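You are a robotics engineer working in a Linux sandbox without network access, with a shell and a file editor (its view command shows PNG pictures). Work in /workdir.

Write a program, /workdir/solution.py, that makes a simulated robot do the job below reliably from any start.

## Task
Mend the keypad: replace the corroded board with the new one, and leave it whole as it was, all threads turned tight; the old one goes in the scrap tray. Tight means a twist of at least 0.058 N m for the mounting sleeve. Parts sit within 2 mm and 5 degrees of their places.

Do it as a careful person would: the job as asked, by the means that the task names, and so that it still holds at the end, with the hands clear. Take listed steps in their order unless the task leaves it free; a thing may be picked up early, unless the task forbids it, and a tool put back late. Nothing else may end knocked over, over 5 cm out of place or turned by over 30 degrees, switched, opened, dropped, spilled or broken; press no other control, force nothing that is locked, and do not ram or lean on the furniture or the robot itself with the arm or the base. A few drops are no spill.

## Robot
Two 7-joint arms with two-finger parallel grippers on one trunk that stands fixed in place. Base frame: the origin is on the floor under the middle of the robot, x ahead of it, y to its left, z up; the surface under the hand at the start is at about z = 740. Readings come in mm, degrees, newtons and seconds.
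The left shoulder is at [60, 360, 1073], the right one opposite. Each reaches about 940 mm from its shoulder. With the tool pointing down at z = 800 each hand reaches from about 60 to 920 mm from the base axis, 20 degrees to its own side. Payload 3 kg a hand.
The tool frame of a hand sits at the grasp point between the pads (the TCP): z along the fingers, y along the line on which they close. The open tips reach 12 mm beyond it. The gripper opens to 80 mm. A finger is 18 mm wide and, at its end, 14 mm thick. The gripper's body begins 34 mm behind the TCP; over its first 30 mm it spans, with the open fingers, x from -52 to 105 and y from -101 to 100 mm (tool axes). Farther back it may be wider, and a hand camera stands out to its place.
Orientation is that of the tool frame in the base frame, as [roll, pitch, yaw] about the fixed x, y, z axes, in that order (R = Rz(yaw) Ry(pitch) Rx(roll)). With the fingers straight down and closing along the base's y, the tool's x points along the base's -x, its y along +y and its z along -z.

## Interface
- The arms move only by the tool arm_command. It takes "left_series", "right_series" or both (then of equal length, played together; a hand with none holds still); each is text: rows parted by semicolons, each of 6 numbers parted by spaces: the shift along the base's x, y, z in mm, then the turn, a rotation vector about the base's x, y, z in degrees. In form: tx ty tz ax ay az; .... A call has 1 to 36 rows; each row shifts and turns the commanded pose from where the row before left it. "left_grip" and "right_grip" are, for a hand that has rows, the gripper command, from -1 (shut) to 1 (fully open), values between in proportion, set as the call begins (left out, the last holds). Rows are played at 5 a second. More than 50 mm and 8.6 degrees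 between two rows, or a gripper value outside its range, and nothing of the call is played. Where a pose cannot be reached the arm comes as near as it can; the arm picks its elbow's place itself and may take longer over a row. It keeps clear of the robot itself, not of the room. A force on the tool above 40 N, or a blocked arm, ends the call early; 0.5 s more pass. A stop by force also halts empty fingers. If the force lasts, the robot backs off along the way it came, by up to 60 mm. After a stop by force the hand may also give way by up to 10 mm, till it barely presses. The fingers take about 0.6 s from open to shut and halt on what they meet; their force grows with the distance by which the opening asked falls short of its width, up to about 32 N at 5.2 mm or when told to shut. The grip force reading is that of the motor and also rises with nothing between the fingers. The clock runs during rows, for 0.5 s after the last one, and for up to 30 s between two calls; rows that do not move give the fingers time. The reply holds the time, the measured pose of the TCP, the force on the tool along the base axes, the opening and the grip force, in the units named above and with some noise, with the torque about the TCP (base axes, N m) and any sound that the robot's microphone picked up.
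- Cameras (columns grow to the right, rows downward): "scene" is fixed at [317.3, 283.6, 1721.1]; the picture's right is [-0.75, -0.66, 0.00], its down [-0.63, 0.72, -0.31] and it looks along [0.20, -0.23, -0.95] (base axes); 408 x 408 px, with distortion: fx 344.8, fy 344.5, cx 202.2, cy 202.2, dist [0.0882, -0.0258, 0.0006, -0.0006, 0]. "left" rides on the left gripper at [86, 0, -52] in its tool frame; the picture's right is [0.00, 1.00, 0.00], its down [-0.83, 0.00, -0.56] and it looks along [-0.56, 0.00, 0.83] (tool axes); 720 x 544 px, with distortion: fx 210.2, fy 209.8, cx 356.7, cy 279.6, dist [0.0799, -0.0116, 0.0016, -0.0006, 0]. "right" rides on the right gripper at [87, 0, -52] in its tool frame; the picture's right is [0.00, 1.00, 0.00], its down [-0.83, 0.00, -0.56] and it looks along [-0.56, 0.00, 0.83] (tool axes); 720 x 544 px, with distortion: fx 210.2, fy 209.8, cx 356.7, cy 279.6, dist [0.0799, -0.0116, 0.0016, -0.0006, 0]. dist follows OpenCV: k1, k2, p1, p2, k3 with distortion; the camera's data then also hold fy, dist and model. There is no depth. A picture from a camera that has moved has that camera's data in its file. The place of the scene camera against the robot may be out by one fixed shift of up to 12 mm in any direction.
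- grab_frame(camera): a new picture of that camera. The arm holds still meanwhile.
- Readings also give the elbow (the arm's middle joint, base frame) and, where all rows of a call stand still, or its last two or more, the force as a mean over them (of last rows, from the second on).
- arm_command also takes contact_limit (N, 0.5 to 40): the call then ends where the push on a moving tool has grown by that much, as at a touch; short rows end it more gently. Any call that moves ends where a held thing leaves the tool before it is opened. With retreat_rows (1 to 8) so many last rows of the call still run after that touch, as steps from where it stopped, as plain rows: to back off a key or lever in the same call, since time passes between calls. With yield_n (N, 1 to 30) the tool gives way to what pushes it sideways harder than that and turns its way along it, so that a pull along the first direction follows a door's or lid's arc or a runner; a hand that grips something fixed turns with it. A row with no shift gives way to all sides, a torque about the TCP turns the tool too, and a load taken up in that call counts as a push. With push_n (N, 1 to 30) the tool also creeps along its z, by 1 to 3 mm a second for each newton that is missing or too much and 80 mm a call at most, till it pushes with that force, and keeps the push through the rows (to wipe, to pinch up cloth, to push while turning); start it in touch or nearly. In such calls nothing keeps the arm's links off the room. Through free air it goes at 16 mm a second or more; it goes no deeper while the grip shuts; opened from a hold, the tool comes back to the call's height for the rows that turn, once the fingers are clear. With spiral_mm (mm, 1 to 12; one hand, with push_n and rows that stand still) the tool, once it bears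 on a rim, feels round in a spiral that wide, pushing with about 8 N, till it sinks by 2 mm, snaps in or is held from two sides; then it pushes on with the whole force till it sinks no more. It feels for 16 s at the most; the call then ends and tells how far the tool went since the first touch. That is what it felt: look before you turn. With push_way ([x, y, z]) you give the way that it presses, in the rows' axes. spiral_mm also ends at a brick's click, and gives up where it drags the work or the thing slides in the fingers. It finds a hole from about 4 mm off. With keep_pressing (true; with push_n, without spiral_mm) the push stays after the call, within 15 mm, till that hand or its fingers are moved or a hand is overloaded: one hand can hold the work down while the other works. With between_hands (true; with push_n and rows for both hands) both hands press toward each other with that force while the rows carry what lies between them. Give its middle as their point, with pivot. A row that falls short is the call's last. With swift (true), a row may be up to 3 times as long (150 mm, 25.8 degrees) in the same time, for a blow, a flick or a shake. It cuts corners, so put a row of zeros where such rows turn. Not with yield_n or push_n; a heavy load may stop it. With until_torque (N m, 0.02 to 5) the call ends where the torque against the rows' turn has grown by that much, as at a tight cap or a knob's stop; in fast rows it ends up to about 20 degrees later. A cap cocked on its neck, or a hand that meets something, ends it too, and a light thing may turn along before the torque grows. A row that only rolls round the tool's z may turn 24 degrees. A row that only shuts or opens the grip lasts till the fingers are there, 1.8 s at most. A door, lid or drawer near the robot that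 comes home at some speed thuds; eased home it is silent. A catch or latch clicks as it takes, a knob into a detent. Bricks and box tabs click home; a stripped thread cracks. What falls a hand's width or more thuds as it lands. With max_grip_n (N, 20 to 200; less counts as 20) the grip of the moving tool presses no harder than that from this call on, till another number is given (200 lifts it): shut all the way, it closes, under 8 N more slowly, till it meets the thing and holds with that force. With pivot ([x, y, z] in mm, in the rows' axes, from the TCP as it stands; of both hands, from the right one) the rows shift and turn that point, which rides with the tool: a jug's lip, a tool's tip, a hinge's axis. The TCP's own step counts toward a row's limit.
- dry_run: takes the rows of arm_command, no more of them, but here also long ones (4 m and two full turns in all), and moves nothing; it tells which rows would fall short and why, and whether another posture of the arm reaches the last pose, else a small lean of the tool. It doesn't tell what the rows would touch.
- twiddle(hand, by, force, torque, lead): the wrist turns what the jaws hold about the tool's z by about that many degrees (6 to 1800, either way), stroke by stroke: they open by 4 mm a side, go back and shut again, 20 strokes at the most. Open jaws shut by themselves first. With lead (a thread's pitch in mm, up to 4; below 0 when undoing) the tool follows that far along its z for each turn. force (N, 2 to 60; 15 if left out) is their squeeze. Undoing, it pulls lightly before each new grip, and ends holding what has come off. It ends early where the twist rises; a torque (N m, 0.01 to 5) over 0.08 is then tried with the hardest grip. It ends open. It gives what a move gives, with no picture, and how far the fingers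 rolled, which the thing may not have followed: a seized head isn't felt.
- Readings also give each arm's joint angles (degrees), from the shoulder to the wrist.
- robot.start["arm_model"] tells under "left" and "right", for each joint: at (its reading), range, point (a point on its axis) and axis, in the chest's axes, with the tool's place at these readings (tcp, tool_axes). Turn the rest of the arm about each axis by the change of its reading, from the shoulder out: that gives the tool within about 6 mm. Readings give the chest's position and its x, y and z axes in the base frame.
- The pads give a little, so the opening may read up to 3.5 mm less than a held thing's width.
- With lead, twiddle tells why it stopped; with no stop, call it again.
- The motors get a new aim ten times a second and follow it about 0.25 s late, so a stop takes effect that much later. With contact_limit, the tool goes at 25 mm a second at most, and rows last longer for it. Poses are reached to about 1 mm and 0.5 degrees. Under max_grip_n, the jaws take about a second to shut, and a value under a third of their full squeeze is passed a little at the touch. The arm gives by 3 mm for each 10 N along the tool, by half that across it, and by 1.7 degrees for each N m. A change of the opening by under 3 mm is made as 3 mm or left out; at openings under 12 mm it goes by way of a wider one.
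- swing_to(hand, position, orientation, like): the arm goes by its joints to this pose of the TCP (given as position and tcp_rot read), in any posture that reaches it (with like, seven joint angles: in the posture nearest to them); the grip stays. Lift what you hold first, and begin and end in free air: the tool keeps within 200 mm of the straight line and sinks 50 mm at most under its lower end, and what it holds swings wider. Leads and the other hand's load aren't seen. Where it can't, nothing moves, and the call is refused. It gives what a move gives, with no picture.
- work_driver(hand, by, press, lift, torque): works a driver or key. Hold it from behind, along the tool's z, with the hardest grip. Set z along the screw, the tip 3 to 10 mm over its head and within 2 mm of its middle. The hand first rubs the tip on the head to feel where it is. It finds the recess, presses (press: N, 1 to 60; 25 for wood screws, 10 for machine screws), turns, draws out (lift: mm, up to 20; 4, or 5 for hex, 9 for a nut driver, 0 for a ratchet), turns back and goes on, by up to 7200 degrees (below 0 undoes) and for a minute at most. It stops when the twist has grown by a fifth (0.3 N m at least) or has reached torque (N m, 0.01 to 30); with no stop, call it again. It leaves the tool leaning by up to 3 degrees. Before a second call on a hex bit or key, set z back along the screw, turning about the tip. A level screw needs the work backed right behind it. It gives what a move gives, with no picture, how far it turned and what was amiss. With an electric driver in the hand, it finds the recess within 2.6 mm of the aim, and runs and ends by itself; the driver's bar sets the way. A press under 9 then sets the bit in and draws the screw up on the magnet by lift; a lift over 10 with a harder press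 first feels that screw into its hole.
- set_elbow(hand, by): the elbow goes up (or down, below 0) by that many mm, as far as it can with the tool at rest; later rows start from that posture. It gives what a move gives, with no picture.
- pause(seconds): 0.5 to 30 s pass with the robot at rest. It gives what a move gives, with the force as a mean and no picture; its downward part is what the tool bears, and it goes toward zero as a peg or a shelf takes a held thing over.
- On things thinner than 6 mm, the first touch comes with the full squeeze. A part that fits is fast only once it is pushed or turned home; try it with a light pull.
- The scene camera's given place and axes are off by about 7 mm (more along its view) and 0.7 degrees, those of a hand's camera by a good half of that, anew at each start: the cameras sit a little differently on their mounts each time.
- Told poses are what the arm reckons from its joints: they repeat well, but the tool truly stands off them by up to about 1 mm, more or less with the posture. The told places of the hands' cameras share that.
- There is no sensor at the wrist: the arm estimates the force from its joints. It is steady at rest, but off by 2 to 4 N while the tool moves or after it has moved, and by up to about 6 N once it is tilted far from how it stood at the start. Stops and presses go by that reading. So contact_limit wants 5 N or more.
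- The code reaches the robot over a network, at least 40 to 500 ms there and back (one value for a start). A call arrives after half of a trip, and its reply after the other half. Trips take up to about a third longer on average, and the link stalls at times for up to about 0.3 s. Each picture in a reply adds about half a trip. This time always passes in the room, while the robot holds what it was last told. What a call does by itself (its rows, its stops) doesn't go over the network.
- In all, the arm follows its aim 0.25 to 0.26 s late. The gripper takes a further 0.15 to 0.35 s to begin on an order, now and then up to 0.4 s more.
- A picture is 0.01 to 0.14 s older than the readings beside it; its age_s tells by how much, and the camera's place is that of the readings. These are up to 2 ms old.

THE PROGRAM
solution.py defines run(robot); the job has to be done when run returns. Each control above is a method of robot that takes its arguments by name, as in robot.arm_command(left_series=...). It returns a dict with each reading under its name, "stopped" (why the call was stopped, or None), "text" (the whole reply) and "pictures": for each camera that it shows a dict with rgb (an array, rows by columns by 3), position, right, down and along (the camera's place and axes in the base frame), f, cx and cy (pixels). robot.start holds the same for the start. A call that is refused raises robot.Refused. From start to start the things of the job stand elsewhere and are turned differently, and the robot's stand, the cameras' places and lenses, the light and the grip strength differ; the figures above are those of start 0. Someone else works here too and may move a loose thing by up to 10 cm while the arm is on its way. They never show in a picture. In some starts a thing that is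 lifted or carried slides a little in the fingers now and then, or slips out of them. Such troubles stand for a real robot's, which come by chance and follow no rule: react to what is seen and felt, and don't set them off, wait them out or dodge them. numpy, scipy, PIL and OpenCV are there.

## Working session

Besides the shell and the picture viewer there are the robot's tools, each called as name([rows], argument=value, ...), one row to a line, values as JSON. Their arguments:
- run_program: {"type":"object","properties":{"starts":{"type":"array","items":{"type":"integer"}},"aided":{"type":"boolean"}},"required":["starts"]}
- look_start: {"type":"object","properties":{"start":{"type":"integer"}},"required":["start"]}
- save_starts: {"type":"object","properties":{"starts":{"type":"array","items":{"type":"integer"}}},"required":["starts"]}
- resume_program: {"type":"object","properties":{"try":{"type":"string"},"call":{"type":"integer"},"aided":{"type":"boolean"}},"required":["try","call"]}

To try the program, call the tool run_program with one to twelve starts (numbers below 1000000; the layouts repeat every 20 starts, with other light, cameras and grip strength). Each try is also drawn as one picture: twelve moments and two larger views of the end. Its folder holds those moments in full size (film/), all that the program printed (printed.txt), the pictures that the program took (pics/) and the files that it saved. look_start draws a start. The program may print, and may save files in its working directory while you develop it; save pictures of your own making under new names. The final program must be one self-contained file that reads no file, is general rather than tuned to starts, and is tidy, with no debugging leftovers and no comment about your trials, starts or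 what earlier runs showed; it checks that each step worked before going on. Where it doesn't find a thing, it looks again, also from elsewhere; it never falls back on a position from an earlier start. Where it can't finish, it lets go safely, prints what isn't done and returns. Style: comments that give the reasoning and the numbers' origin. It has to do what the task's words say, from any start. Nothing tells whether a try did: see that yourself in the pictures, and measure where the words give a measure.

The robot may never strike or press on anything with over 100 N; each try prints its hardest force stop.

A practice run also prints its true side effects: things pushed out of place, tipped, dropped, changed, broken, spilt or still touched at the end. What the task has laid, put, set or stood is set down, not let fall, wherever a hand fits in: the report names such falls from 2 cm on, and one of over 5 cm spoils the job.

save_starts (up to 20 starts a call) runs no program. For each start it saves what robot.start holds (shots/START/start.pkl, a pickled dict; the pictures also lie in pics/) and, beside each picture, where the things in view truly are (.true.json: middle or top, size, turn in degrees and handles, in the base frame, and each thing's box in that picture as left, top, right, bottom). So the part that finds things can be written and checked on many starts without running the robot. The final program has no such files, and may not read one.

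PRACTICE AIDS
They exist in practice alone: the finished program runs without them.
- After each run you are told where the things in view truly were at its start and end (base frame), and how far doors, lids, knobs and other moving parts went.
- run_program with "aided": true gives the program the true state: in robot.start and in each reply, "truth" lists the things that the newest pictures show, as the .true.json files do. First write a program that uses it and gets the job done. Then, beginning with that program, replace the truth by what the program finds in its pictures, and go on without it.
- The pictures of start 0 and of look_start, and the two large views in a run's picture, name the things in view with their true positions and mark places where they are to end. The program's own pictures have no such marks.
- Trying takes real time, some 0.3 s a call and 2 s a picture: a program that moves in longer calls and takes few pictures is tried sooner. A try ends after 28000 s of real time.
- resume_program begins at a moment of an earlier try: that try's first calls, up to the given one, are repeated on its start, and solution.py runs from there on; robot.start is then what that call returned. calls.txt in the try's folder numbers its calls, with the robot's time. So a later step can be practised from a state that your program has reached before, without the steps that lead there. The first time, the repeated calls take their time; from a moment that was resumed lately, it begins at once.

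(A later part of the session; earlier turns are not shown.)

```bash
cd /workdir; ls; wc -l src/*; cat mk.sh; cat src/10_geometry.py src/20_vision.py
```

```text
dev
dv.py
geo.py
mk.sh
mont.py
old
pics
rf.py
runs
sec.sh
shots
solution.py
src
start0
t1.py
t10.py
t11.py
t12.py
t13.py
t14.py
t15.py
t16.py
t17.py
t18.py
t19.py
t2.py
t20.py
t21.py
t22.py
t23.py
t24.py
t25.py
t26.py
t27.py
t28.py
t29.py
t3.py
t30.py
t31.py
t32.py
t4.py
t5.py
t6.py
t7.py
t8.py
t9.py
tmp_a.png
truth.py
   93 src/10_geometry.py
  339 src/20_vision.py
  139 src/30_parts.py
  215 src/40_hand.py
  597 src/50_job.py
 1383 total
#!/bin/sh
cd /workdir; cat src/*.py "$@" dev/log.py > solution.py; python -m pyflakes solution.py 2>/dev/null | head; python -c "import ast;ast.parse(open('solution.py').read())"
from contextlib import suppress
from itertools import product

import cv2
import numpy as np
from scipy.spatial.transform import Rotation


# ---------------------------------------------------------------- geometry
# Poses are 4 x 4 matrices, lengths are mm and angles degrees.

def pose(p=(0, 0, 0), yaw=0.0, turn=None):
    """The pose at p, turned by yaw about z or else by a rotation vector."""
    T = np.eye(4)
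    vector = (0, 0, yaw) if turn is None else turn
    T[:3, :3] = Rotation.from_rotvec(vector, degrees=True).as_matrix()
    T[:3, 3] = p
    return T


inv = np.linalg.inv


def apply(T, points):
    return np.asarray(points, float) @ T[:3, :3].T + T[:3, 3]


def turn_between(A, B):
    """The rotation vector, in base axes, that takes pose A's axes to B's."""
    return Rotation.from_matrix(B[:3, :3] @ A[:3, :3].T).as_rotvec(degrees=True)


def moved(step):
    """The pose made of a shift, step[:3], and a rotation vector, step[3:]."""
    return pose(step[:3], turn=step[3:])


def yaw_of(T):
    return float(np.degrees(np.arctan2(-T[0, 1], T[1, 1])))


def tilt_of(T):
    return float(np.degrees(np.arccos(np.clip(T[2, 2], -1, 1))))


def lean_of(T):
    """The rotation vector that tips the vertical onto the pose's z."""
    return tilt_of(T) * unit(np.cross((0, 0, 1), T[:3, 2]))


def raised(T, by):
    return pose((0, 0, by)) @ T


def at_height(T, z):
    return raised(T, z - T[2, 3])


def levelled(T):
    return pose(T[:3, 3], yaw_of(T))


def apart(A, B):
    """The distance between two poses as seen from above."""
    return float(np.hypot(*(A[:2, 3] - B[:2, 3])))


def wrap(angle, period=360.0):
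    return (angle + period / 2) % period - period / 2


def unit(v):
    v = np.asarray(v, float)
    return v / np.maximum(np.linalg.norm(v, axis=-1, keepdims=True), 1e-9)


def rect(x0, x1, y0, y1):
    """Outlines run anticlockwise, seen from above."""
    return np.array([(x0, y0), (x1, y0), (x1, y1), (x0, y1)], float)


def ring(x, y, radius, sides=16):
    a = np.arange(sides) * 2 * np.pi / sides
    return np.c_[x + radius * np.cos(a), y + radius * np.sin(a)]


def rounded(half_x, half_y, radius):
    points = []
    for k, (sx, sy) in enumerate(((1, 1), (-1, 1), (-1, -1), (1, -1))):
        a = np.radians(90 * k + np.linspace(0, 90, 5))
        points += list(np.c_[sx * (half_x - radius) + radius * np.cos(a),
                             sy * (half_y - radius) + radius * np.sin(a)])
    return np.array(points)


# ---------------------------------------------------------------- seeing
# Things are placed by laying their known edges onto the edges of a picture.

# What tells an edge's inner side from its outer one, as weights of R, G, B.
LIGHT = np.array([1, 1, 1]) / 3
DARK = -LIGHT
GREEN = np.array([-0.7, 1.0, -0.3])
ORANGE = np.array([0.6, -0.1, -0.5])
YELLOW = np.array([0.4, 0.3, -0.7])
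BLUE = np.array([-0.7, -0.3, 1.0])
RED = np.array([0.8, -0.5, -0.3])
EITHER = np.zeros(3)    # any change of colour will do


def stroke(a, b, colour, step):
    """Points along an edge, each with the edge's direction and its colour."""
    a, b = np.asarray(a, float), np.asarray(b, float)
    count = max(1, int(np.linalg.norm(b - a) / step))
    at = (np.arange(count) + 0.5) / count
    return np.c_[a + np.outer(at, b - a), np.tile(np.r_[unit(b - a), colour], (count, 1))]


class Shape:
    """Edges to look for, and convex solids that may hide them."""

    def __init__(self):
        self.fixed = np.zeros((0, 9))
        self.solids, self.rims = [], []

    def line(self, a, b, colour, step=1.5):
        """An edge with the given colour on its left, going from a to b."""
        self.fixed = np.vstack([self.fixed, stroke(a, b, colour, step)])
        return self

    def outline(self, corners, z, colour, step=1.5):
        for a, b in zip(corners, np.roll(corners, -1, axis=0)):
            self.line((*a, z), (*b, z), colour, step)
        return self

    def solid(self, corners, z0, z1):
        """A prism, kept as the planes that bound it."""
        side = np.roll(corners, -1, axis=0) - corners
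        out = unit(np.c_[side[:, 1], -side[:, 0], np.zeros(len(side))])
        normals = np.vstack([out, (0, 0, 1), (0, 0, -1)])
        offsets = np.r_[(out[:, :2] * corners).sum(axis=1), z1, -z0]
        self.solids.append((normals, offsets))
        return self

    def walls(self, half_x, half_y, thickness, top):
        for side in (1, -1):
            self.solid(rect(*sorted((side * half_x, side * (half_x - thickness))), -half_y, half_y), 0, top)
            self.solid(rect(-half_x, half_x, *sorted((side * half_y, side * (half_y - thickness)))), 0, top)
        return self

    def rim(self, corners, z0, z1, colour, step=1.5):
        """The sides of a prism, which show by their silhouette; clockwise for a hole."""
        self.rims.append((corners, z0, z1, colour, step))
        return self

    def edges(self, eye):
        """Points, directions and colours of the edges as seen from eye."""
        found = [self.fixed]
        for corners, z0, z1, colour, step in self.rims:
            ends = np.roll(corners, -1, axis=0)
            side, sight = ends - corners, eye[:2] - corners
            fronts = side[:, 1] * sight[:, 0] > side[:, 0] * sight[:, 1]
            # The silhouette runs wherever a face that is seen meets one that is not.
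            for a, b, front, then in zip(corners, ends, fronts, np.roll(fronts, -1)):
                for start, end, seen in (((*a, z0), (*b, z0), eye[2] < z0), ((*b, z1), (*a, z1), eye[2] > z1),
                                         ((*b, z0), (*b, z1), then)):
                    if front != seen and np.linalg.norm(np.subtract(end, start)) > step:
                        found.append(stroke(*((start, end) if front else (end, start)), colour, step))
        found = np.vstack(found)
        return found[:, :3], found[:, 3:6], found[:, 6:]

    def clearance(self, points):
        """How far the points keep outside the solids; below 0 if one is inside."""
        return min((points @ normals.T - offsets).max(axis=1).min() for normals, offsets in self.solids)

    def hides(self, points, eye, grow=-0.15):
        """Which points lie behind a solid. Solids are shrunk a little by
        default, lest they hide their own edges."""
        hidden = np.zeros(len(points), bool)
        for normals, offsets in self.solids:
            room = offsets + grow - points @ normals.T
            rate = (eye - points) @ normals.T
            at = room / np.where(np.abs(rate) < 1e-9, 1e-9, rate)
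            enter = np.where(rate < -1e-9, at, 0).max(axis=1)
            leave = np.where(rate >= -1e-9, at, 1).min(axis=1)
            hidden |= enter < leave
        return hidden


class Turned:
    """A shape that lies in another attitude, T."""

    def __init__(self, shape, T):
        self.shape, self.T = shape, T

    def edges(self, eye):
        points, along, colour = self.shape.edges(apply(inv(self.T), eye))
        return apply(self.T, points), along @ self.T[:3, :3].T, colour

    def hides(self, points, eye, *grow):
        return self.shape.hides(apply(inv(self.T), points), apply(inv(self.T), eye), *grow)


def gripper(opening):
    """The pads' edges and the hand's bulk, in the hand's frame (see Hand).
    All sizes are measured in the hand cameras' pictures."""
    shape = Shape()
    for side in (1, -1):
        for ends in (((-9.1, 7.5, -9.15), (-9.1, 0.5, -9.15)), ((-9.1, 9.26, 5.2), (-9.1, 9.26, -8.8)),
                     ((6.7, 8.2, 5.65), (-7.3, 8.2, 5.65)), ((8.5, 1, 5.55), (8.5, 7.5, 5.55))):
            a, b = (np.add(p, (0, opening / 2, 0)) * (1, side, 1) for p in ends[::side])
            shape.line(a, b, DARK, 1.0)
        for inner, outer, half, z0, z1 in ((-0.5, 14, 8.8, -9, 5.5), (7, 20, 8.4, 5.5, 14), (11, 27, 10, 14, 40)):
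            across = sorted((side * (opening / 2 + inner), side * (opening / 2 + outer)))
            shape.solid(rect(-half, half, *across), z0, z1)
    return shape.solid(rect(-28, 28, -105, 105), 36, 100)


def camera_pose(picture):
    T = pose(picture["position"])
    axes = np.c_[picture["right"], picture["down"], picture["along"]]
    T[:3, :3] = Rotation.from_matrix(axes).as_matrix()
    return T


class View:
    """One picture from a hand's camera, with that hand's pose and opening."""

    def __init__(self, picture, hand, mount, opening):
        self.hand, self.camera, self.fingers = hand, hand @ mount, gripper(opening)
        self.K = np.array([[picture["f"], 0, picture["cx"]],
                           [0, picture.get("fy", picture["f"]), picture["cy"]], [0, 0, 1]])
        self.dist = np.array(picture.get("dist", np.zeros(5)), float)
        # Most of what is seen is the grey bench: making that a neutral 128
        # takes out exposure and colour cast.
        rgb = np.asarray(picture["rgb"], np.float32)
        few = rgb[:int(0.65 * len(rgb)):4, ::4].reshape(-1, 3)
        grey = few[(np.ptp(few, axis=1) < 0.3 * few.max(axis=1)) & (few.max(axis=1) > 50)]
        gain = 128 / np.median(grey, axis=0) if len(grey) > 200 else np.ones(3)
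        self.image = cv2.GaussianBlur(rgb * gain.astype(np.float32), (0, 0), 0.6)

    @property
    def eye(self):
        return self.camera[:3, 3]

    def project(self, points):
        """Pixels of points in the base frame; NaN outside the field of view."""
        q = apply(inv(self.camera), points)
        z = np.where(q[..., 2] > 1, q[..., 2], np.nan)
        x, y = q[..., 0] / z, q[..., 1] / z
        k1, k2, p1, p2, k3 = self.dist
        r = x * x + y * y
        r = np.where(r < 3.5, r, np.nan)    # farther out the lens model folds back
        g = 1 + r * (k1 + r * (k2 + r * k3))
        return np.stack([self.K[0, 0] * (x * g + 2 * p1 * x * y + p2 * (r + 2 * x * x)) + self.K[0, 2],
                         self.K[1, 1] * (y * g + p1 * (r + 2 * y * y) + 2 * p2 * x * y) + self.K[1, 2]], -1)

    def sample(self, pixels):
        at = np.nan_to_num(pixels, nan=-10).astype(np.float32)
        return cv2.remap(self.image, at[..., 0], at[..., 1], cv2.INTER_LINEAR,
                         borderMode=cv2.BORDER_REPLICATE)

    def inside(self, pixels, margin=4):
        rows, columns = self.image.shape[:2]
        u, v = pixels[..., 0], pixels[..., 1]
        return (u > margin) & (v > margin) & (u < columns - margin) & (v < rows - margin)

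    def screened(self, points, screens=()):
        """Which points the fingers hide, or other shapes at their poses."""
        hidden = np.zeros(len(points), bool)
        for shape, T in ((self.fingers, self.hand), *screens):
            hidden |= shape.hides(apply(inv(T), points), apply(inv(T), self.eye), 0.7)
        return hidden

    def edges(self, shape, T, screens=()):
        """The shape's edges that this view can show with the shape at T."""
        eye = apply(inv(T), self.eye)
        points, along, colour = shape.edges(eye)
        keep = self.inside(self.project(apply(T, points)))
        if shape is not self.fingers:
            keep &= ~shape.hides(points, eye) & ~self.screened(apply(T, points), screens)
        return points[keep], along[keep], colour[keep]


def step_height(fall, colour):
    """How much of a fall of colour across an edge is of the kind expected."""
    return np.where(colour.any(axis=-1), (fall * colour).sum(axis=-1), 0.4 * np.linalg.norm(fall, axis=-1))


class Match:
    """A shape's visible edge points and how far the picture's edges lie off them."""

    def __init__(self, view, shape, T, reach, screens=()):
        self.points, along, colour = view.edges(shape, T, screens)
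        self.pixel, self.count = view.project(apply(T, self.points)), len(self.points)
        self.normal, self.off, self.weight = np.zeros((0, 2)), np.zeros(0), np.zeros(0)
        if not self.count:
            return
        tangent = np.nan_to_num(unit(view.project(apply(T, self.points + 0.1 * along)) - self.pixel))
        self.normal = np.c_[-tangent[:, 1], tangent[:, 0]]
        # Colour profiles across the edge, in half pixels, three side by side.
        steps = np.arange(-reach - 1, reach + 1.01, 0.5)
        across = self.pixel[:, None] + steps[:, None] * self.normal[:, None]
        profile = sum(view.sample(across + side * tangent[:, None]) for side in (-1, 0, 1)) / 3
        fall, steps = profile[:, :-2] - profile[:, 2:], steps[1:-1]
        strength = step_height(fall, colour[:, None])
        # The clearest step wins, with a leaning to the nearest.
        middle = strength[:, 1:-1]
        peak = (middle >= strength[:, :-2]) & (middle > strength[:, 2:])
        worth = np.where(peak, np.sqrt(np.maximum(middle, 0)) * np.exp(-(steps[1:-1] / reach) ** 2), 0)
        k, n = worth.argmax(axis=1) + 1, np.arange(self.count)
        # Grain makes steps of up to about 2 grey levels.
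        self.weight = np.clip((strength[n, k] - 2) / 5, 0, 1) * (worth.max(axis=1) > 0)
        # Colour is blurred more than brightness, so the whole change places the edge.
        change = np.linalg.norm(fall, axis=-1)
        near = np.clip(k[:, None] + np.arange(-2, 3), 1, len(steps) - 2)
        k = near[n, change[n[:, None], near].argmax(axis=1)]
        a, b, c = change[n, k - 1], change[n, k], change[n, k + 1]
        self.off = steps[k] + 0.25 * np.clip((c - a) / np.maximum(2 * b - a - c, 1e-6), -1, 1)

    def hits(self, within=0.9):
        return float((np.minimum(1, 2 * self.weight) * (np.abs(self.off) < within)).sum())


def adjust(terms, stiffness, reaches, screens=()):
    """Least squares over a few numbers x. terms(x) lists (view, shape, pose),
    and stiffness (pixels for each unit) ties x to zero. Edges are sought anew
    at each reach (pixels), and those far off the rest are dropped."""
    x = np.zeros(len(stiffness))
    prior = np.diag(np.square(stiffness))
    for reach in reaches:
        matches = [Match(view, shape, T, reach, screens) for view, shape, T in terms(x)]

        def shifts(x):
            return np.nan_to_num(np.concatenate([
                ((view.project(apply(T, m.points)) - m.pixel) * m.normal).sum(axis=1)
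                for (view, _, T), m in zip(terms(x), matches)]))

        off = np.concatenate([m.off for m in matches])
        weight = np.concatenate([m.weight for m in matches])
        J = np.stack([shifts(x + d) / 0.01 for d in 0.01 * np.eye(len(x))], axis=1)
        step = np.zeros(len(x))
        for width in (1.0, 0.7, 0.5, 0.4):
            w = weight / (1 + ((off - J @ step) / (0.6 * width * reach)) ** 2) ** 2
            step = np.linalg.solve(J.T @ (w[:, None] * J) + prior, J.T @ (w * off) - prior @ x)
        x = x + step
    return x


# How freely a pose may give in a fit: along and about the thing's x, y and z.
LEVEL = (0.1, 0.1, 3, 20, 20, 0.1)
LOOSE = (0.1, 0.1, 0.3, 0.1, 0.1, 0.1)
NO_ROLL = (0.1, 0.1, 0.3, 20, 0.1, 0.1)
WIDE, NEAR = (10, 8, 6, 4, 3, 2, 2), (5, 4, 3, 2, 2)


def fit(views, shape, T, stiffness=LEVEL, reaches=NEAR, screens=()):
    """The pose near T that suits the views, and the share of edges found there."""
    T = T @ moved(adjust(lambda x: [(view, shape, T @ moved(x)) for view in views], stiffness, reaches, screens))
    matches = [Match(view, shape, T, 2, screens) for view in views]
    return T, sum(m.hits() for m in matches) / max(25, sum(m.count for m in matches))


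def best_shift(views, shape, T, shifts, gap=3.0, screens=()):
    """A coarse search: of the given shifts of T, the one at which the colours
    on the two sides of the edges, gap pixels out, differ most as they should."""
    score = np.zeros(len(shifts))
    for view in views:
        points, along, colour = view.edges(shape, T, screens)
        if len(points) < 10:
            continue
        some = slice(None, None, 1 + len(points) // 120)
        placed = apply(T, points[some])
        tangent = unit(view.project(apply(T, points[some] + 0.1 * along[some])) - view.project(placed))
        normal = gap * np.c_[-tangent[:, 1], tangent[:, 0]]
        pixels = view.project(placed + shifts[:, None])
        height = step_height(view.sample(pixels - normal) - view.sample(pixels + normal), colour[some])
        score += np.clip(height, -10, 20).mean(axis=1)
    return score.max(), pose(shifts[score.argmax()]) @ T


def lattice(*axes):
    """Every point that takes one value from each axis, as an array of rows."""
    return np.stack(np.meshgrid(*axes, indexing="ij"), -1).reshape(-1, len(axes)).astype(float)


class Plan:
    """A view redrawn from straight above, true for things at the height z."""
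    CELL = 2.0
    XS, YS = np.arange(150, 960, CELL), np.arange(-640, 760, CELL)

    def __init__(self, view, z):
        self.view = view
        self.points = lattice(self.XS, self.YS, [z]).reshape(len(self.XS), len(self.YS), 3)
        pixels = view.project(self.points)
        self.seen = view.inside(pixels)
        hsv = cv2.cvtColor(np.maximum(view.sample(pixels), 1), cv2.COLOR_RGB2HSV)
        self.hue, self.saturation, self.value = hsv.transpose(2, 0, 1)

    def tinted(self, tint):
        hue, spread, saturation, value = tint
        return (self.seen & (np.abs(wrap(self.hue - hue)) <= spread)
                & (self.saturation >= saturation[0]) & (self.saturation <= saturation[1])
                & (self.value >= value[0]) & (self.value <= value[1]))

    def spots(self, tint, area):
        """The middles of patches of this tint whose area (mm2) is in the range."""
        mask = cv2.morphologyEx(self.tinted(tint).astype(np.uint8), cv2.MORPH_CLOSE, np.ones((3, 3)))
        count, labels, stats, _ = cv2.connectedComponentsWithStats(mask)
        middles = []
        for k in range(1, count):
            if area[0] <= stats[k, cv2.CC_STAT_AREA] * self.CELL ** 2 <= area[1]:
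                patch = self.points[labels == k]
                middles.append(np.r_[cv2.minAreaRect(patch[:, :2].astype(np.float32))[0], patch[0, 2]])
        return middles

    def room(self, taken):
        """A test whether a rectangle (pose, half sizes) shows bare bench all over
        and misses the outlines in taken."""
        bare = self.seen & (self.saturation < 0.25) & (self.value > 70) & (self.value < 195)
        bare = cv2.morphologyEx(bare.astype(np.uint8), cv2.MORPH_CLOSE, np.ones((2, 2)))
        for corners in taken:
            cv2.fillConvexPoly(bare, self.cells(corners)[:, ::-1], 0)

        def free(T, half):
            spread = lattice(*(np.linspace(-h, h, int(h / 2) + 1) for h in half), [0])
            rows, columns = self.cells(apply(T, spread)).T
            return bool(bare[rows, columns].all())
        return free

    def cells(self, points):
        at = np.round((points[:, :2] - (self.XS[0], self.YS[0])) / self.CELL)
        return np.clip(at, 0, (len(self.XS) - 1, len(self.YS) - 1)).astype(np.int32)
```

```bash
cd /workdir; cat src/30_parts.py src/40_hand.py
```

```text
# ---------------------------------------------------------------- the parts
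# Sizes are measured in pictures of the parts. A part's origin is the middle of
# its underside; x runs across the panel, away from the robot, and y along it.
# The panel's own origin is on the bench under its middle.

BENCH = 740.0               # given with the task; refined when the panel is found
STUDS = {"left": 112.0, "right": -132.0}
STUD_TOP, PIN_TOP = 44.0, 24.0
BOARD_SEAT, RETAINER_SEAT = pose((0, -70, 15)), pose((0, -70, 17))
PLATE_SEAT = pose((0, 0, 28))
SLEEVE_SEAT = 29.5          # screwed home
SLEEVE_SEATS = {side: pose((0, y, SLEEVE_SEAT)) for side, y in STUDS.items()}
PITCH, THREAD = 1.0, 3.3    # a sleeve rises 1 mm a turn and is free after 3.3 mm
TRAY_FLOOR = 3.0
BENCH_EDGE = -245.0         # the bench's front edge, from the panel's middle


class Part:
    """A thing, and where it was last seen.
    cues: patches of colour that give it away. Each has a tint (hue, its spread,
      and the ranges of saturation and brightness), a range of size in mm2, and
      the place of its middle on the thing.
    half: half its length and width. period: the turn after which it looks the same.
    grasps: poses of the hand on it, each with the width held there.
    give: how freely it may lie."""

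    def __init__(self, name, shape, cues, half, grasps=(), period=360, give=LOOSE):
        self.name, self.shape, self.cues, self.half = name, shape, cues, half
        self.grasps, self.period, self.give = grasps, period, give
        self.small = max(half) < 20
        self.pose = None    # None while it is not known
        self.spot = None    # a place on the bench that is kept free for it
        self.tried = None   # the grasp that it was last taken by

    def outline(self, T):
        x, y = self.half
        return apply(T, np.c_[rect(-x, x, -y, y), np.zeros(4)])


def plate_shape(z=0.0):
    shape = Shape().outline(rounded(36, 150, 12.8), z + 1.5, EITHER, 3).solid(rounded(36, 150, 12.8), z, z + 1.5)
    shape.outline(rect(-14.1, 14.1, -92.1, -27.9), z + 1.5, LIGHT, 3)                   # label
    shape.outline(ring(0, 15, 8.2), z + 15.2, DARK).outline(ring(0, 15, 15.1, 24), z + 15.5, EITHER, 3)
    return shape.solid(ring(0, 15, 15), z, z + 15.2)                                    # boss


CLOSED = plate_shape(PLATE_SEAT[2, 3])


def shut_panel():
    """Found by the yellow label on its fixture."""
    shape = plate_shape(PLATE_SEAT[2, 3])
    for y in STUDS.values():
        shape.outline(ring(0, y, 3.4, 12), SLEEVE_SEAT + 29.6, DARK)                    # a sleeve's bore
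        shape.solid(ring(0, y, 7.9), SLEEVE_SEAT, SLEEVE_SEAT + 29.4)
    return Part("panel", shape, [((50, 12, (0.55, 1), (60, 400)), (250, 1400), (-51, 0, 8))], (59, 180), give=LEVEL)


def housing_shape():
    """What stays in the open housing: brass hub, white box and the studs' collars."""
    shape = Shape().outline(ring(0, 15, 20.1, 32), 24.8, YELLOW, 2).outline(rect(-4.15, 4.15, 10.85, 19.15), 24.8, DARK, 1)
    shape.outline(rect(-14, 14, 42, 78), 24.5, LIGHT, 2)
    for y in STUDS.values():
        shape.outline(ring(0, y, 6.95, 24), 27.8, LIGHT).solid(ring(0, y, 2.8, 8), 28, STUD_TOP)
    return shape


def fixture_shape():
    """What a hand must keep out of: the fixture, the housing in it, hub, box and studs."""
    shape = Shape().solid(rect(-59, 59, -180, 180), 0, 8).walls(45, 159, 7, 19).walls(36, 150, 3, 28)
    shape.solid(ring(0, 15, 20), 0, 25).solid(rect(-14, 14, 42, 78), 0, 25)
    for y in STUDS.values():
        shape.solid(ring(0, y, 7, 8), 0, 28).solid(ring(0, y, 3.5, 8), 0, STUD_TOP)
    return shape


FIXTURE = fixture_shape()
BRASS = (44, 14, (0.4, 1), (20, 400))


def sleeve_shape():
    """A hexagon 14 mm across flats and 30 mm tall, chamfered at both ends."""
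    shape = Shape().rim(ring(0, 0, 7.9, 6), 0.8, 29.4, EITHER, 1.0).solid(ring(0, 0, 7.9, 6), 0.8, 29.4)
    return shape.outline(ring(0, 0, 3.4, 12), 29.6, DARK).outline(ring(0, 0, 3.4, 12)[::-1], 0.6, DARK)


def sleeve(side):
    """Held by its upper half."""
    return Part(side + " sleeve", sleeve_shape(), [(BRASS, (80, 1500), (0, 0, 15))], (8, 8),
                [(pose((0, 0, 20.5), yaw), 14) for yaw in range(-120, 240, 60)], 60)


def toppled_sleeve():
    """A sleeve that lies on a flat, along x. It is held by its corners, near the end
    that faces the camera, by a hand that leans back as far as the camera allows."""
    lying = pose((0, 0, 7), turn=(0, -90, 0)) @ pose((0, 0, -15), 30)
    return Part("toppled sleeve", Turned(sleeve_shape(), lying), [(BRASS, (80, 1500), (0, 0, 8))], (15, 8),
                [(pose(yaw=yaw) @ pose((-7, 0, 13.5), turn=(0, -10, 0)), 15) for yaw in (0, 180)], 180, NO_ROLL)


# The fingers reach 12 mm past the hand's point. The grasps below keep them just
# off the surface round the handle.

def plate():
    """Held by its round boss. Found by its white label, or in glare by the boss's bore."""
    cues = [((0, 180, (0, 0.2), (165, 999)), (500, 2600), (0, -60, 1.5)),
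            ((0, 180, (0, 1), (0, 35)), (100, 400), (0, 15, 15))]
    return Part("back plate", plate_shape(), cues, (36, 150),
                [(pose((0, 15, 14.4), yaw), 30) for yaw in range(-135, 181, 45)])


def retainer():
    """Held by the ends of its tab: a finger does not fit between tab and can.
    The pads sit 3 mm off the tab's middle to miss the pin beside it."""
    window = np.array([(-18, -31), (-1, -31), (-1, -43), (22, -43), (22, 22), (-18, 22)], float)
    shape = Shape().outline(rounded(27, 46, 3), 2.5, ORANGE, 2).outline(window, 2.5, -ORANGE, 2)
    shape.outline(rect(-12.8, 8.8, 23.1, 31.7), 10.4, EITHER, 2).solid(rect(-12.8, 8.8, 23.1, 31.7), 0, 10.4)
    return Part("retainer", shape, [((21, 9, (0.55, 1), (70, 400)), (1200, 6500), (0, 0, 2.5))], (27, 46),
                [(pose((-2, 24, 15), yaw), 22) for yaw in (90, -90)])


def board(name, colour, tint):
    """Held by its shielding can. The holes would also fit the wrong way round:
    only the white connector tells its ends apart."""
    shape = Shape().rim(rect(-26, 26, -45, 45), 0, 1.6, colour, 2)
    shape.outline(rect(-9, 9, -11, 11), 12, EITHER).solid(rect(-9, 9, -11, 11), 0, 12)
    shape.outline(rect(0, 20, -42, -35), 3, LIGHT, 1.0)
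    for side in (1, -1):
        shape.outline(ring(14 * side, 37 * side, 2.7, 8), 1.6, -colour)
    return Part(name, shape, [(tint, (1200, 6500), (0, 0, 2))], (26, 45),
                [(pose((0, 0, 14.3), yaw), 18 if yaw % 180 else 22) for yaw in (0, 90, -90, 180)])


def tray():
    shape = Shape().rim(rect(-55, 55, -75, 75), 0, 28, RED, 3).walls(55, 75, 3, 28)
    return Part("scrap tray", shape, [((0, 11, (0.55, 1), (35, 400)), (7000, 40000), (0, 0, 14))], (55, 75),
                period=180, give=LEVEL)


# ---------------------------------------------------------------- the hands

class Trouble(Exception):
    """A step cannot be completed."""


class Mishap(Trouble):
    """One attempt went wrong; the step can be begun afresh."""


class Lost(Mishap):
    """The part has to be sought first."""


UPRIGHT = np.diag([-1.0, 1, -1, 1])


class Hand:
    """One arm. Its pose is that of the point between the pads, with z up along
    the fingers and y on their line of closing; at yaw 0 the camera is on the
    robot's side."""

    def __init__(self, robot, side):
        self.robot, self.side = robot, side
        self.sign = 1 if side == "left" else -1
        self.offset = np.eye(4)     # where the pads truly are, from where they are told to be
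        self.sounds = ""            # what the microphone has picked up during its moves
        self.read(robot.start)
        self.aim = self.pose        # where the arm was last told to be
        self.load = None            # the width of what it carries
        self.told_mount = inv(self.pose) @ camera_pose(robot.start["pictures"][side])
        self.mount = self.told_mount

    def read(self, reply):
        self.told = pose(reply[self.side + "_position"])
        axes = Rotation.from_euler("xyz", reply[self.side + "_tcp_rot"], degrees=True).as_matrix()
        self.told[:3, :3] = axes @ UPRIGHT[:3, :3]
        self.opening = reply[self.side + "_gripper_width"]
        self.wound = self.sign * (reply[self.side + "_joint angles"][6] + 45)
        self.squeeze, self.force = reply[self.side + "_grasp_force"], np.array(reply[self.side + "_wrist_force"])
        self.sounds += "".join(line for line in reply["text"].splitlines() if line.startswith("heard"))
        self.reply = reply

    @property
    def pose(self):
        return self.told @ self.offset

    @property
    def place(self):
        return self.pose[:3, 3]

    def look(self):
        picture = self.robot.grab_frame(camera=self.side)["pictures"][self.side]
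        return View(picture, camera_pose(picture) @ inv(self.told_mount) @ self.offset, self.mount, self.opening)

    def winding(self, T):
        """How far the wrist is from the middle of its range with the hand at T.
        The last joint goes 164 degrees either way from there, and the elbow can
        add to that, so near an end the joint's reading tells which end it is."""
        heading = np.degrees(np.arctan2(T[1, 3] - 360 * self.sign, T[0, 3] - 60))
        beyond = self.wound - np.clip(self.wound, -130, 130)
        return wrap(yaw_of(T) - heading + 45 * self.sign - beyond) + beyond

    def reaches(self, T):
        x, y, _ = apply(T, (0, 0, 250))     # the wrist
        return np.hypot(x - 60, y - 360 * self.sign) < 800 and abs(self.winding(T)) < 152

    def play(self, poses, opening=None, free=False, **options):
        """Goes through the poses, one to a row. Tells whether it was stopped."""
        told = [T @ inv(self.offset) for T in [self.aim] + poses]
        rows = [np.r_[B[:3, 3] - A[:3, 3], turn_between(A, B)] for A, B in zip(told, told[1:])]
        if opening is not None:
            options[self.side + "_grip"] = float(np.clip(opening / 40 - 1, -1, 1))
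        for first in range(0, len(rows), 36):
            options[self.side + "_series"] = "; ".join(
                " ".join(f"{value:.3f}" for value in row) for row in rows[first:first + 36])
            self.read(self.robot.arm_command(**options))
            if self.reply["stopped"]:
                break
        stopped = bool(self.reply["stopped"]) or free and np.linalg.norm(self.place - poses[-1][:3, 3]) > 8
        self.aim = self.pose if stopped or "push_n" in options else poses[-1]
        # The robot's own aim creeps away from this one, at each opening of the jaws
        # for instance. What exceeds the arm's 0.4 mm of scatter is taken over, but
        # not while the hand may be held back by something.
        if free:
            off, turn = self.place - self.aim[:3, 3], turn_between(self.aim, self.pose)
            self.aim = self.aim.copy()
            self.aim[:3, 3] += off - np.clip(off, -0.4, 0.4)
            self.aim[:3, :3] = pose(turn=turn - np.clip(turn, -0.3, 0.3))[:3, :3] @ self.aim[:3, :3]
        # Jaws that were told to shut close up when their load is gone.
        if self.load and self.opening < self.load - 4:
            self.load = None
            raise Lost("it slipped out of the fingers")
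        return stopped

    def path(self, A, B, pace, turn=8.0):
        """Poses along a straight line. The hand tips evenly, and rolls about its own
        axis the way that the wrist allows."""
        start, end = (np.r_[T[:3, 3], lean_of(T), yaw_of(pose(turn=-lean_of(T)) @ T)] for T in (A, B))
        change = end - start
        change[6] += 360 * round((self.winding(B) - self.winding(A) - change[6]) / 360)
        count = int(max(1, np.ceil(np.linalg.norm(change[:3]) / pace),
                        np.ceil((abs(change[6]) + np.linalg.norm(change[3:6])) / turn)))
        return [moved(step[:6]) @ pose(yaw=step[6]) for step in np.linspace(start, start + change, count + 1)[1:]]

    def move(self, *stops, pace=35.0, opening=None, free=True, **options):
        """Goes by straight lines through the stops, pace mm to a row."""
        poses = [self.aim]
        for T in stops:
            poses += self.path(poses[-1], T, pace)
        return self.play(poses[1:], opening, free, **options)

    def swing(self, T, like):
        """Goes to T by the joints, into the posture nearest to the given one."""
        told = T @ inv(self.offset) @ UPRIGHT
        angles = Rotation.from_matrix(told[:3, :3]).as_euler("xyz", degrees=True)
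        self.read(self.robot.swing_to(hand=self.side, position=told[:3, 3].tolist(),
                                      orientation=angles.tolist(), like=like))
        self.aim = self.pose

    def feel(self, shift, limit=6.0):
        """Goes on by this shift until something pushes back. The force reading
        wanders by up to 4 N, hence the limit."""
        start, way = self.aim, unit(shift)
        touched = self.move(pose(shift) @ start, pace=3.0, free=False, contact_limit=limit)
        if touched:     # the robot then keeps its aim on the line, level with the hand
            self.aim = pose(way * ((self.place - start[:3, 3]) @ way)) @ start
        return touched

    def settle(self, T):
        """Friction leaves the arm up to a millimetre off its aim. Steer that out,
        down to the 0.3 mm or so by which it stirs at any order."""
        self.move(T)
        for _ in range(3):
            off, turn = T[:3, 3] - self.place, turn_between(self.pose, T)
            if np.linalg.norm(off[:2]) < 0.45 and abs(turn[2]) < 0.25:
                break
            self.move(pose(0.7 * off) @ self.aim @ pose(yaw=0.7 * turn[2]))

    def shut(self, force=200):
        self.play([self.aim], 0, max_grip_n=force)

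    def open(self, opening):
        self.load = None
        self.play([self.aim], opening)

    def twiddle(self, by, **options):
        """Turns a sleeve, following its thread. Tells how far, and why it stopped."""
        self.read(self.robot.twiddle(hand=self.side, by=by, lead=PITCH if by > 0 else -PITCH, **options))
        self.aim = self.pose
        return abs(self.reply["fingers rolled"]), self.reply["stopped"] or ""

    def find_pads(self):
        """A first correction of the camera's place, which may be 10 mm off: the
        pads must show where they are known to be."""
        view = self.look()
        steps = np.arange(-12, 12.1, 1.5)
        _, T = best_shift([view], view.fingers, view.hand, lattice(steps, steps, steps), 2.5)
        T, share = fit([view], view.fingers, T, (0.1, 0.1, 0.1, 20, 20, 20))
        if share > 0.6:
            self.mount = inv(T) @ view.camera
        return share > 0.6

    def calibrate(self, views, shape, T):
        """From views of one level thing, taken from one place with the hand
        turned differently: the camera's place and axes, and how far the pads
        stand off the axis that the hand turns about."""
        def terms(x):
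            listed = []
            for view in views:
                seen_as = view.camera @ inv(moved(x[:6])) @ inv(view.camera)
                listed += [(view, shape, seen_as @ T @ pose(x[6:9], x[9])),
                           (view, view.fingers, seen_as @ view.hand @ pose((x[10], x[11], 0)))]
            return listed

        x = adjust(terms, [0.1] * 3 + [0.5] * 3 + [0.1] * 4 + [0.5] * 2, (8, 6, 4, 3, 2, 2, 1.5))
        matches = [Match(*term, 2) for term in terms(x)]
        if sum(m.hits() for m in matches) < 0.6 * sum(m.count for m in matches):
            return None
        change = pose((x[10], x[11], 0))
        self.offset, self.aim = self.offset @ change, self.aim @ change
        self.mount = inv(change) @ self.mount @ moved(x[:6])
        return T @ pose(x[6:9], x[9])


def search(views, part, levels, yaws=None, screens=(), radius=np.inf):
    """The poses of the part that the views suggest at about these levels, within
    the radius of the hand, each with its share of edges found, best first."""
    # A sleeve is only some 14 pixels wide, so everything is done more finely.
    grain, gap, reaches = (1.2, 1.2, (3, 3, 2, 2)) if part.small else (2.0, 3.0, WIDE)
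    steps = grain * np.arange(-6, 7)
    shifts = lattice(steps, steps, [0])
    # A flat part may lean on something by more than a fit takes up.
    leans = [(x, 0, 0) for x in (8, -8, 22, -22)] + [(0, y, 0) for y in (20, -20, 40, -40)]
    starts = []
    for (tint, area, mark), level in product(part.cues, levels):
        for spot in Plan(views[0], level + mark[2]).spots(tint, area):
            if apart(pose(spot), views[0].hand) > radius:
                continue

            def guess(yaw, lean=(0, 0, 0)):
                T = pose(spot, yaw) @ pose(turn=lean) @ inv(pose(mark))
                return *best_shift(views, part.shape, T, shifts, gap, screens), yaw

            guesses, tried = [guess(yaw) for yaw in (np.arange(0, part.period, 5) if yaws is None else yaws)], []
            for score, T, yaw in sorted(guesses, key=lambda item: -item[0]):
                if len(tried) < min(4, part.period / 60) and all(abs(wrap(yaw - t, part.period)) > 12 for t in tried):
                    tried.append(yaw)
                    starts.append(T)
                    if part.give == LOOSE and part.period == 360:
                        better, T, _ = max((guess(yaw, lean) for lean in leans), key=lambda item: item[0])
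                        starts += [T] if better > score else []
    return sorted((fit(views, part.shape, T, part.give, reaches, screens) for T in starts), key=lambda item: -item[1])
```

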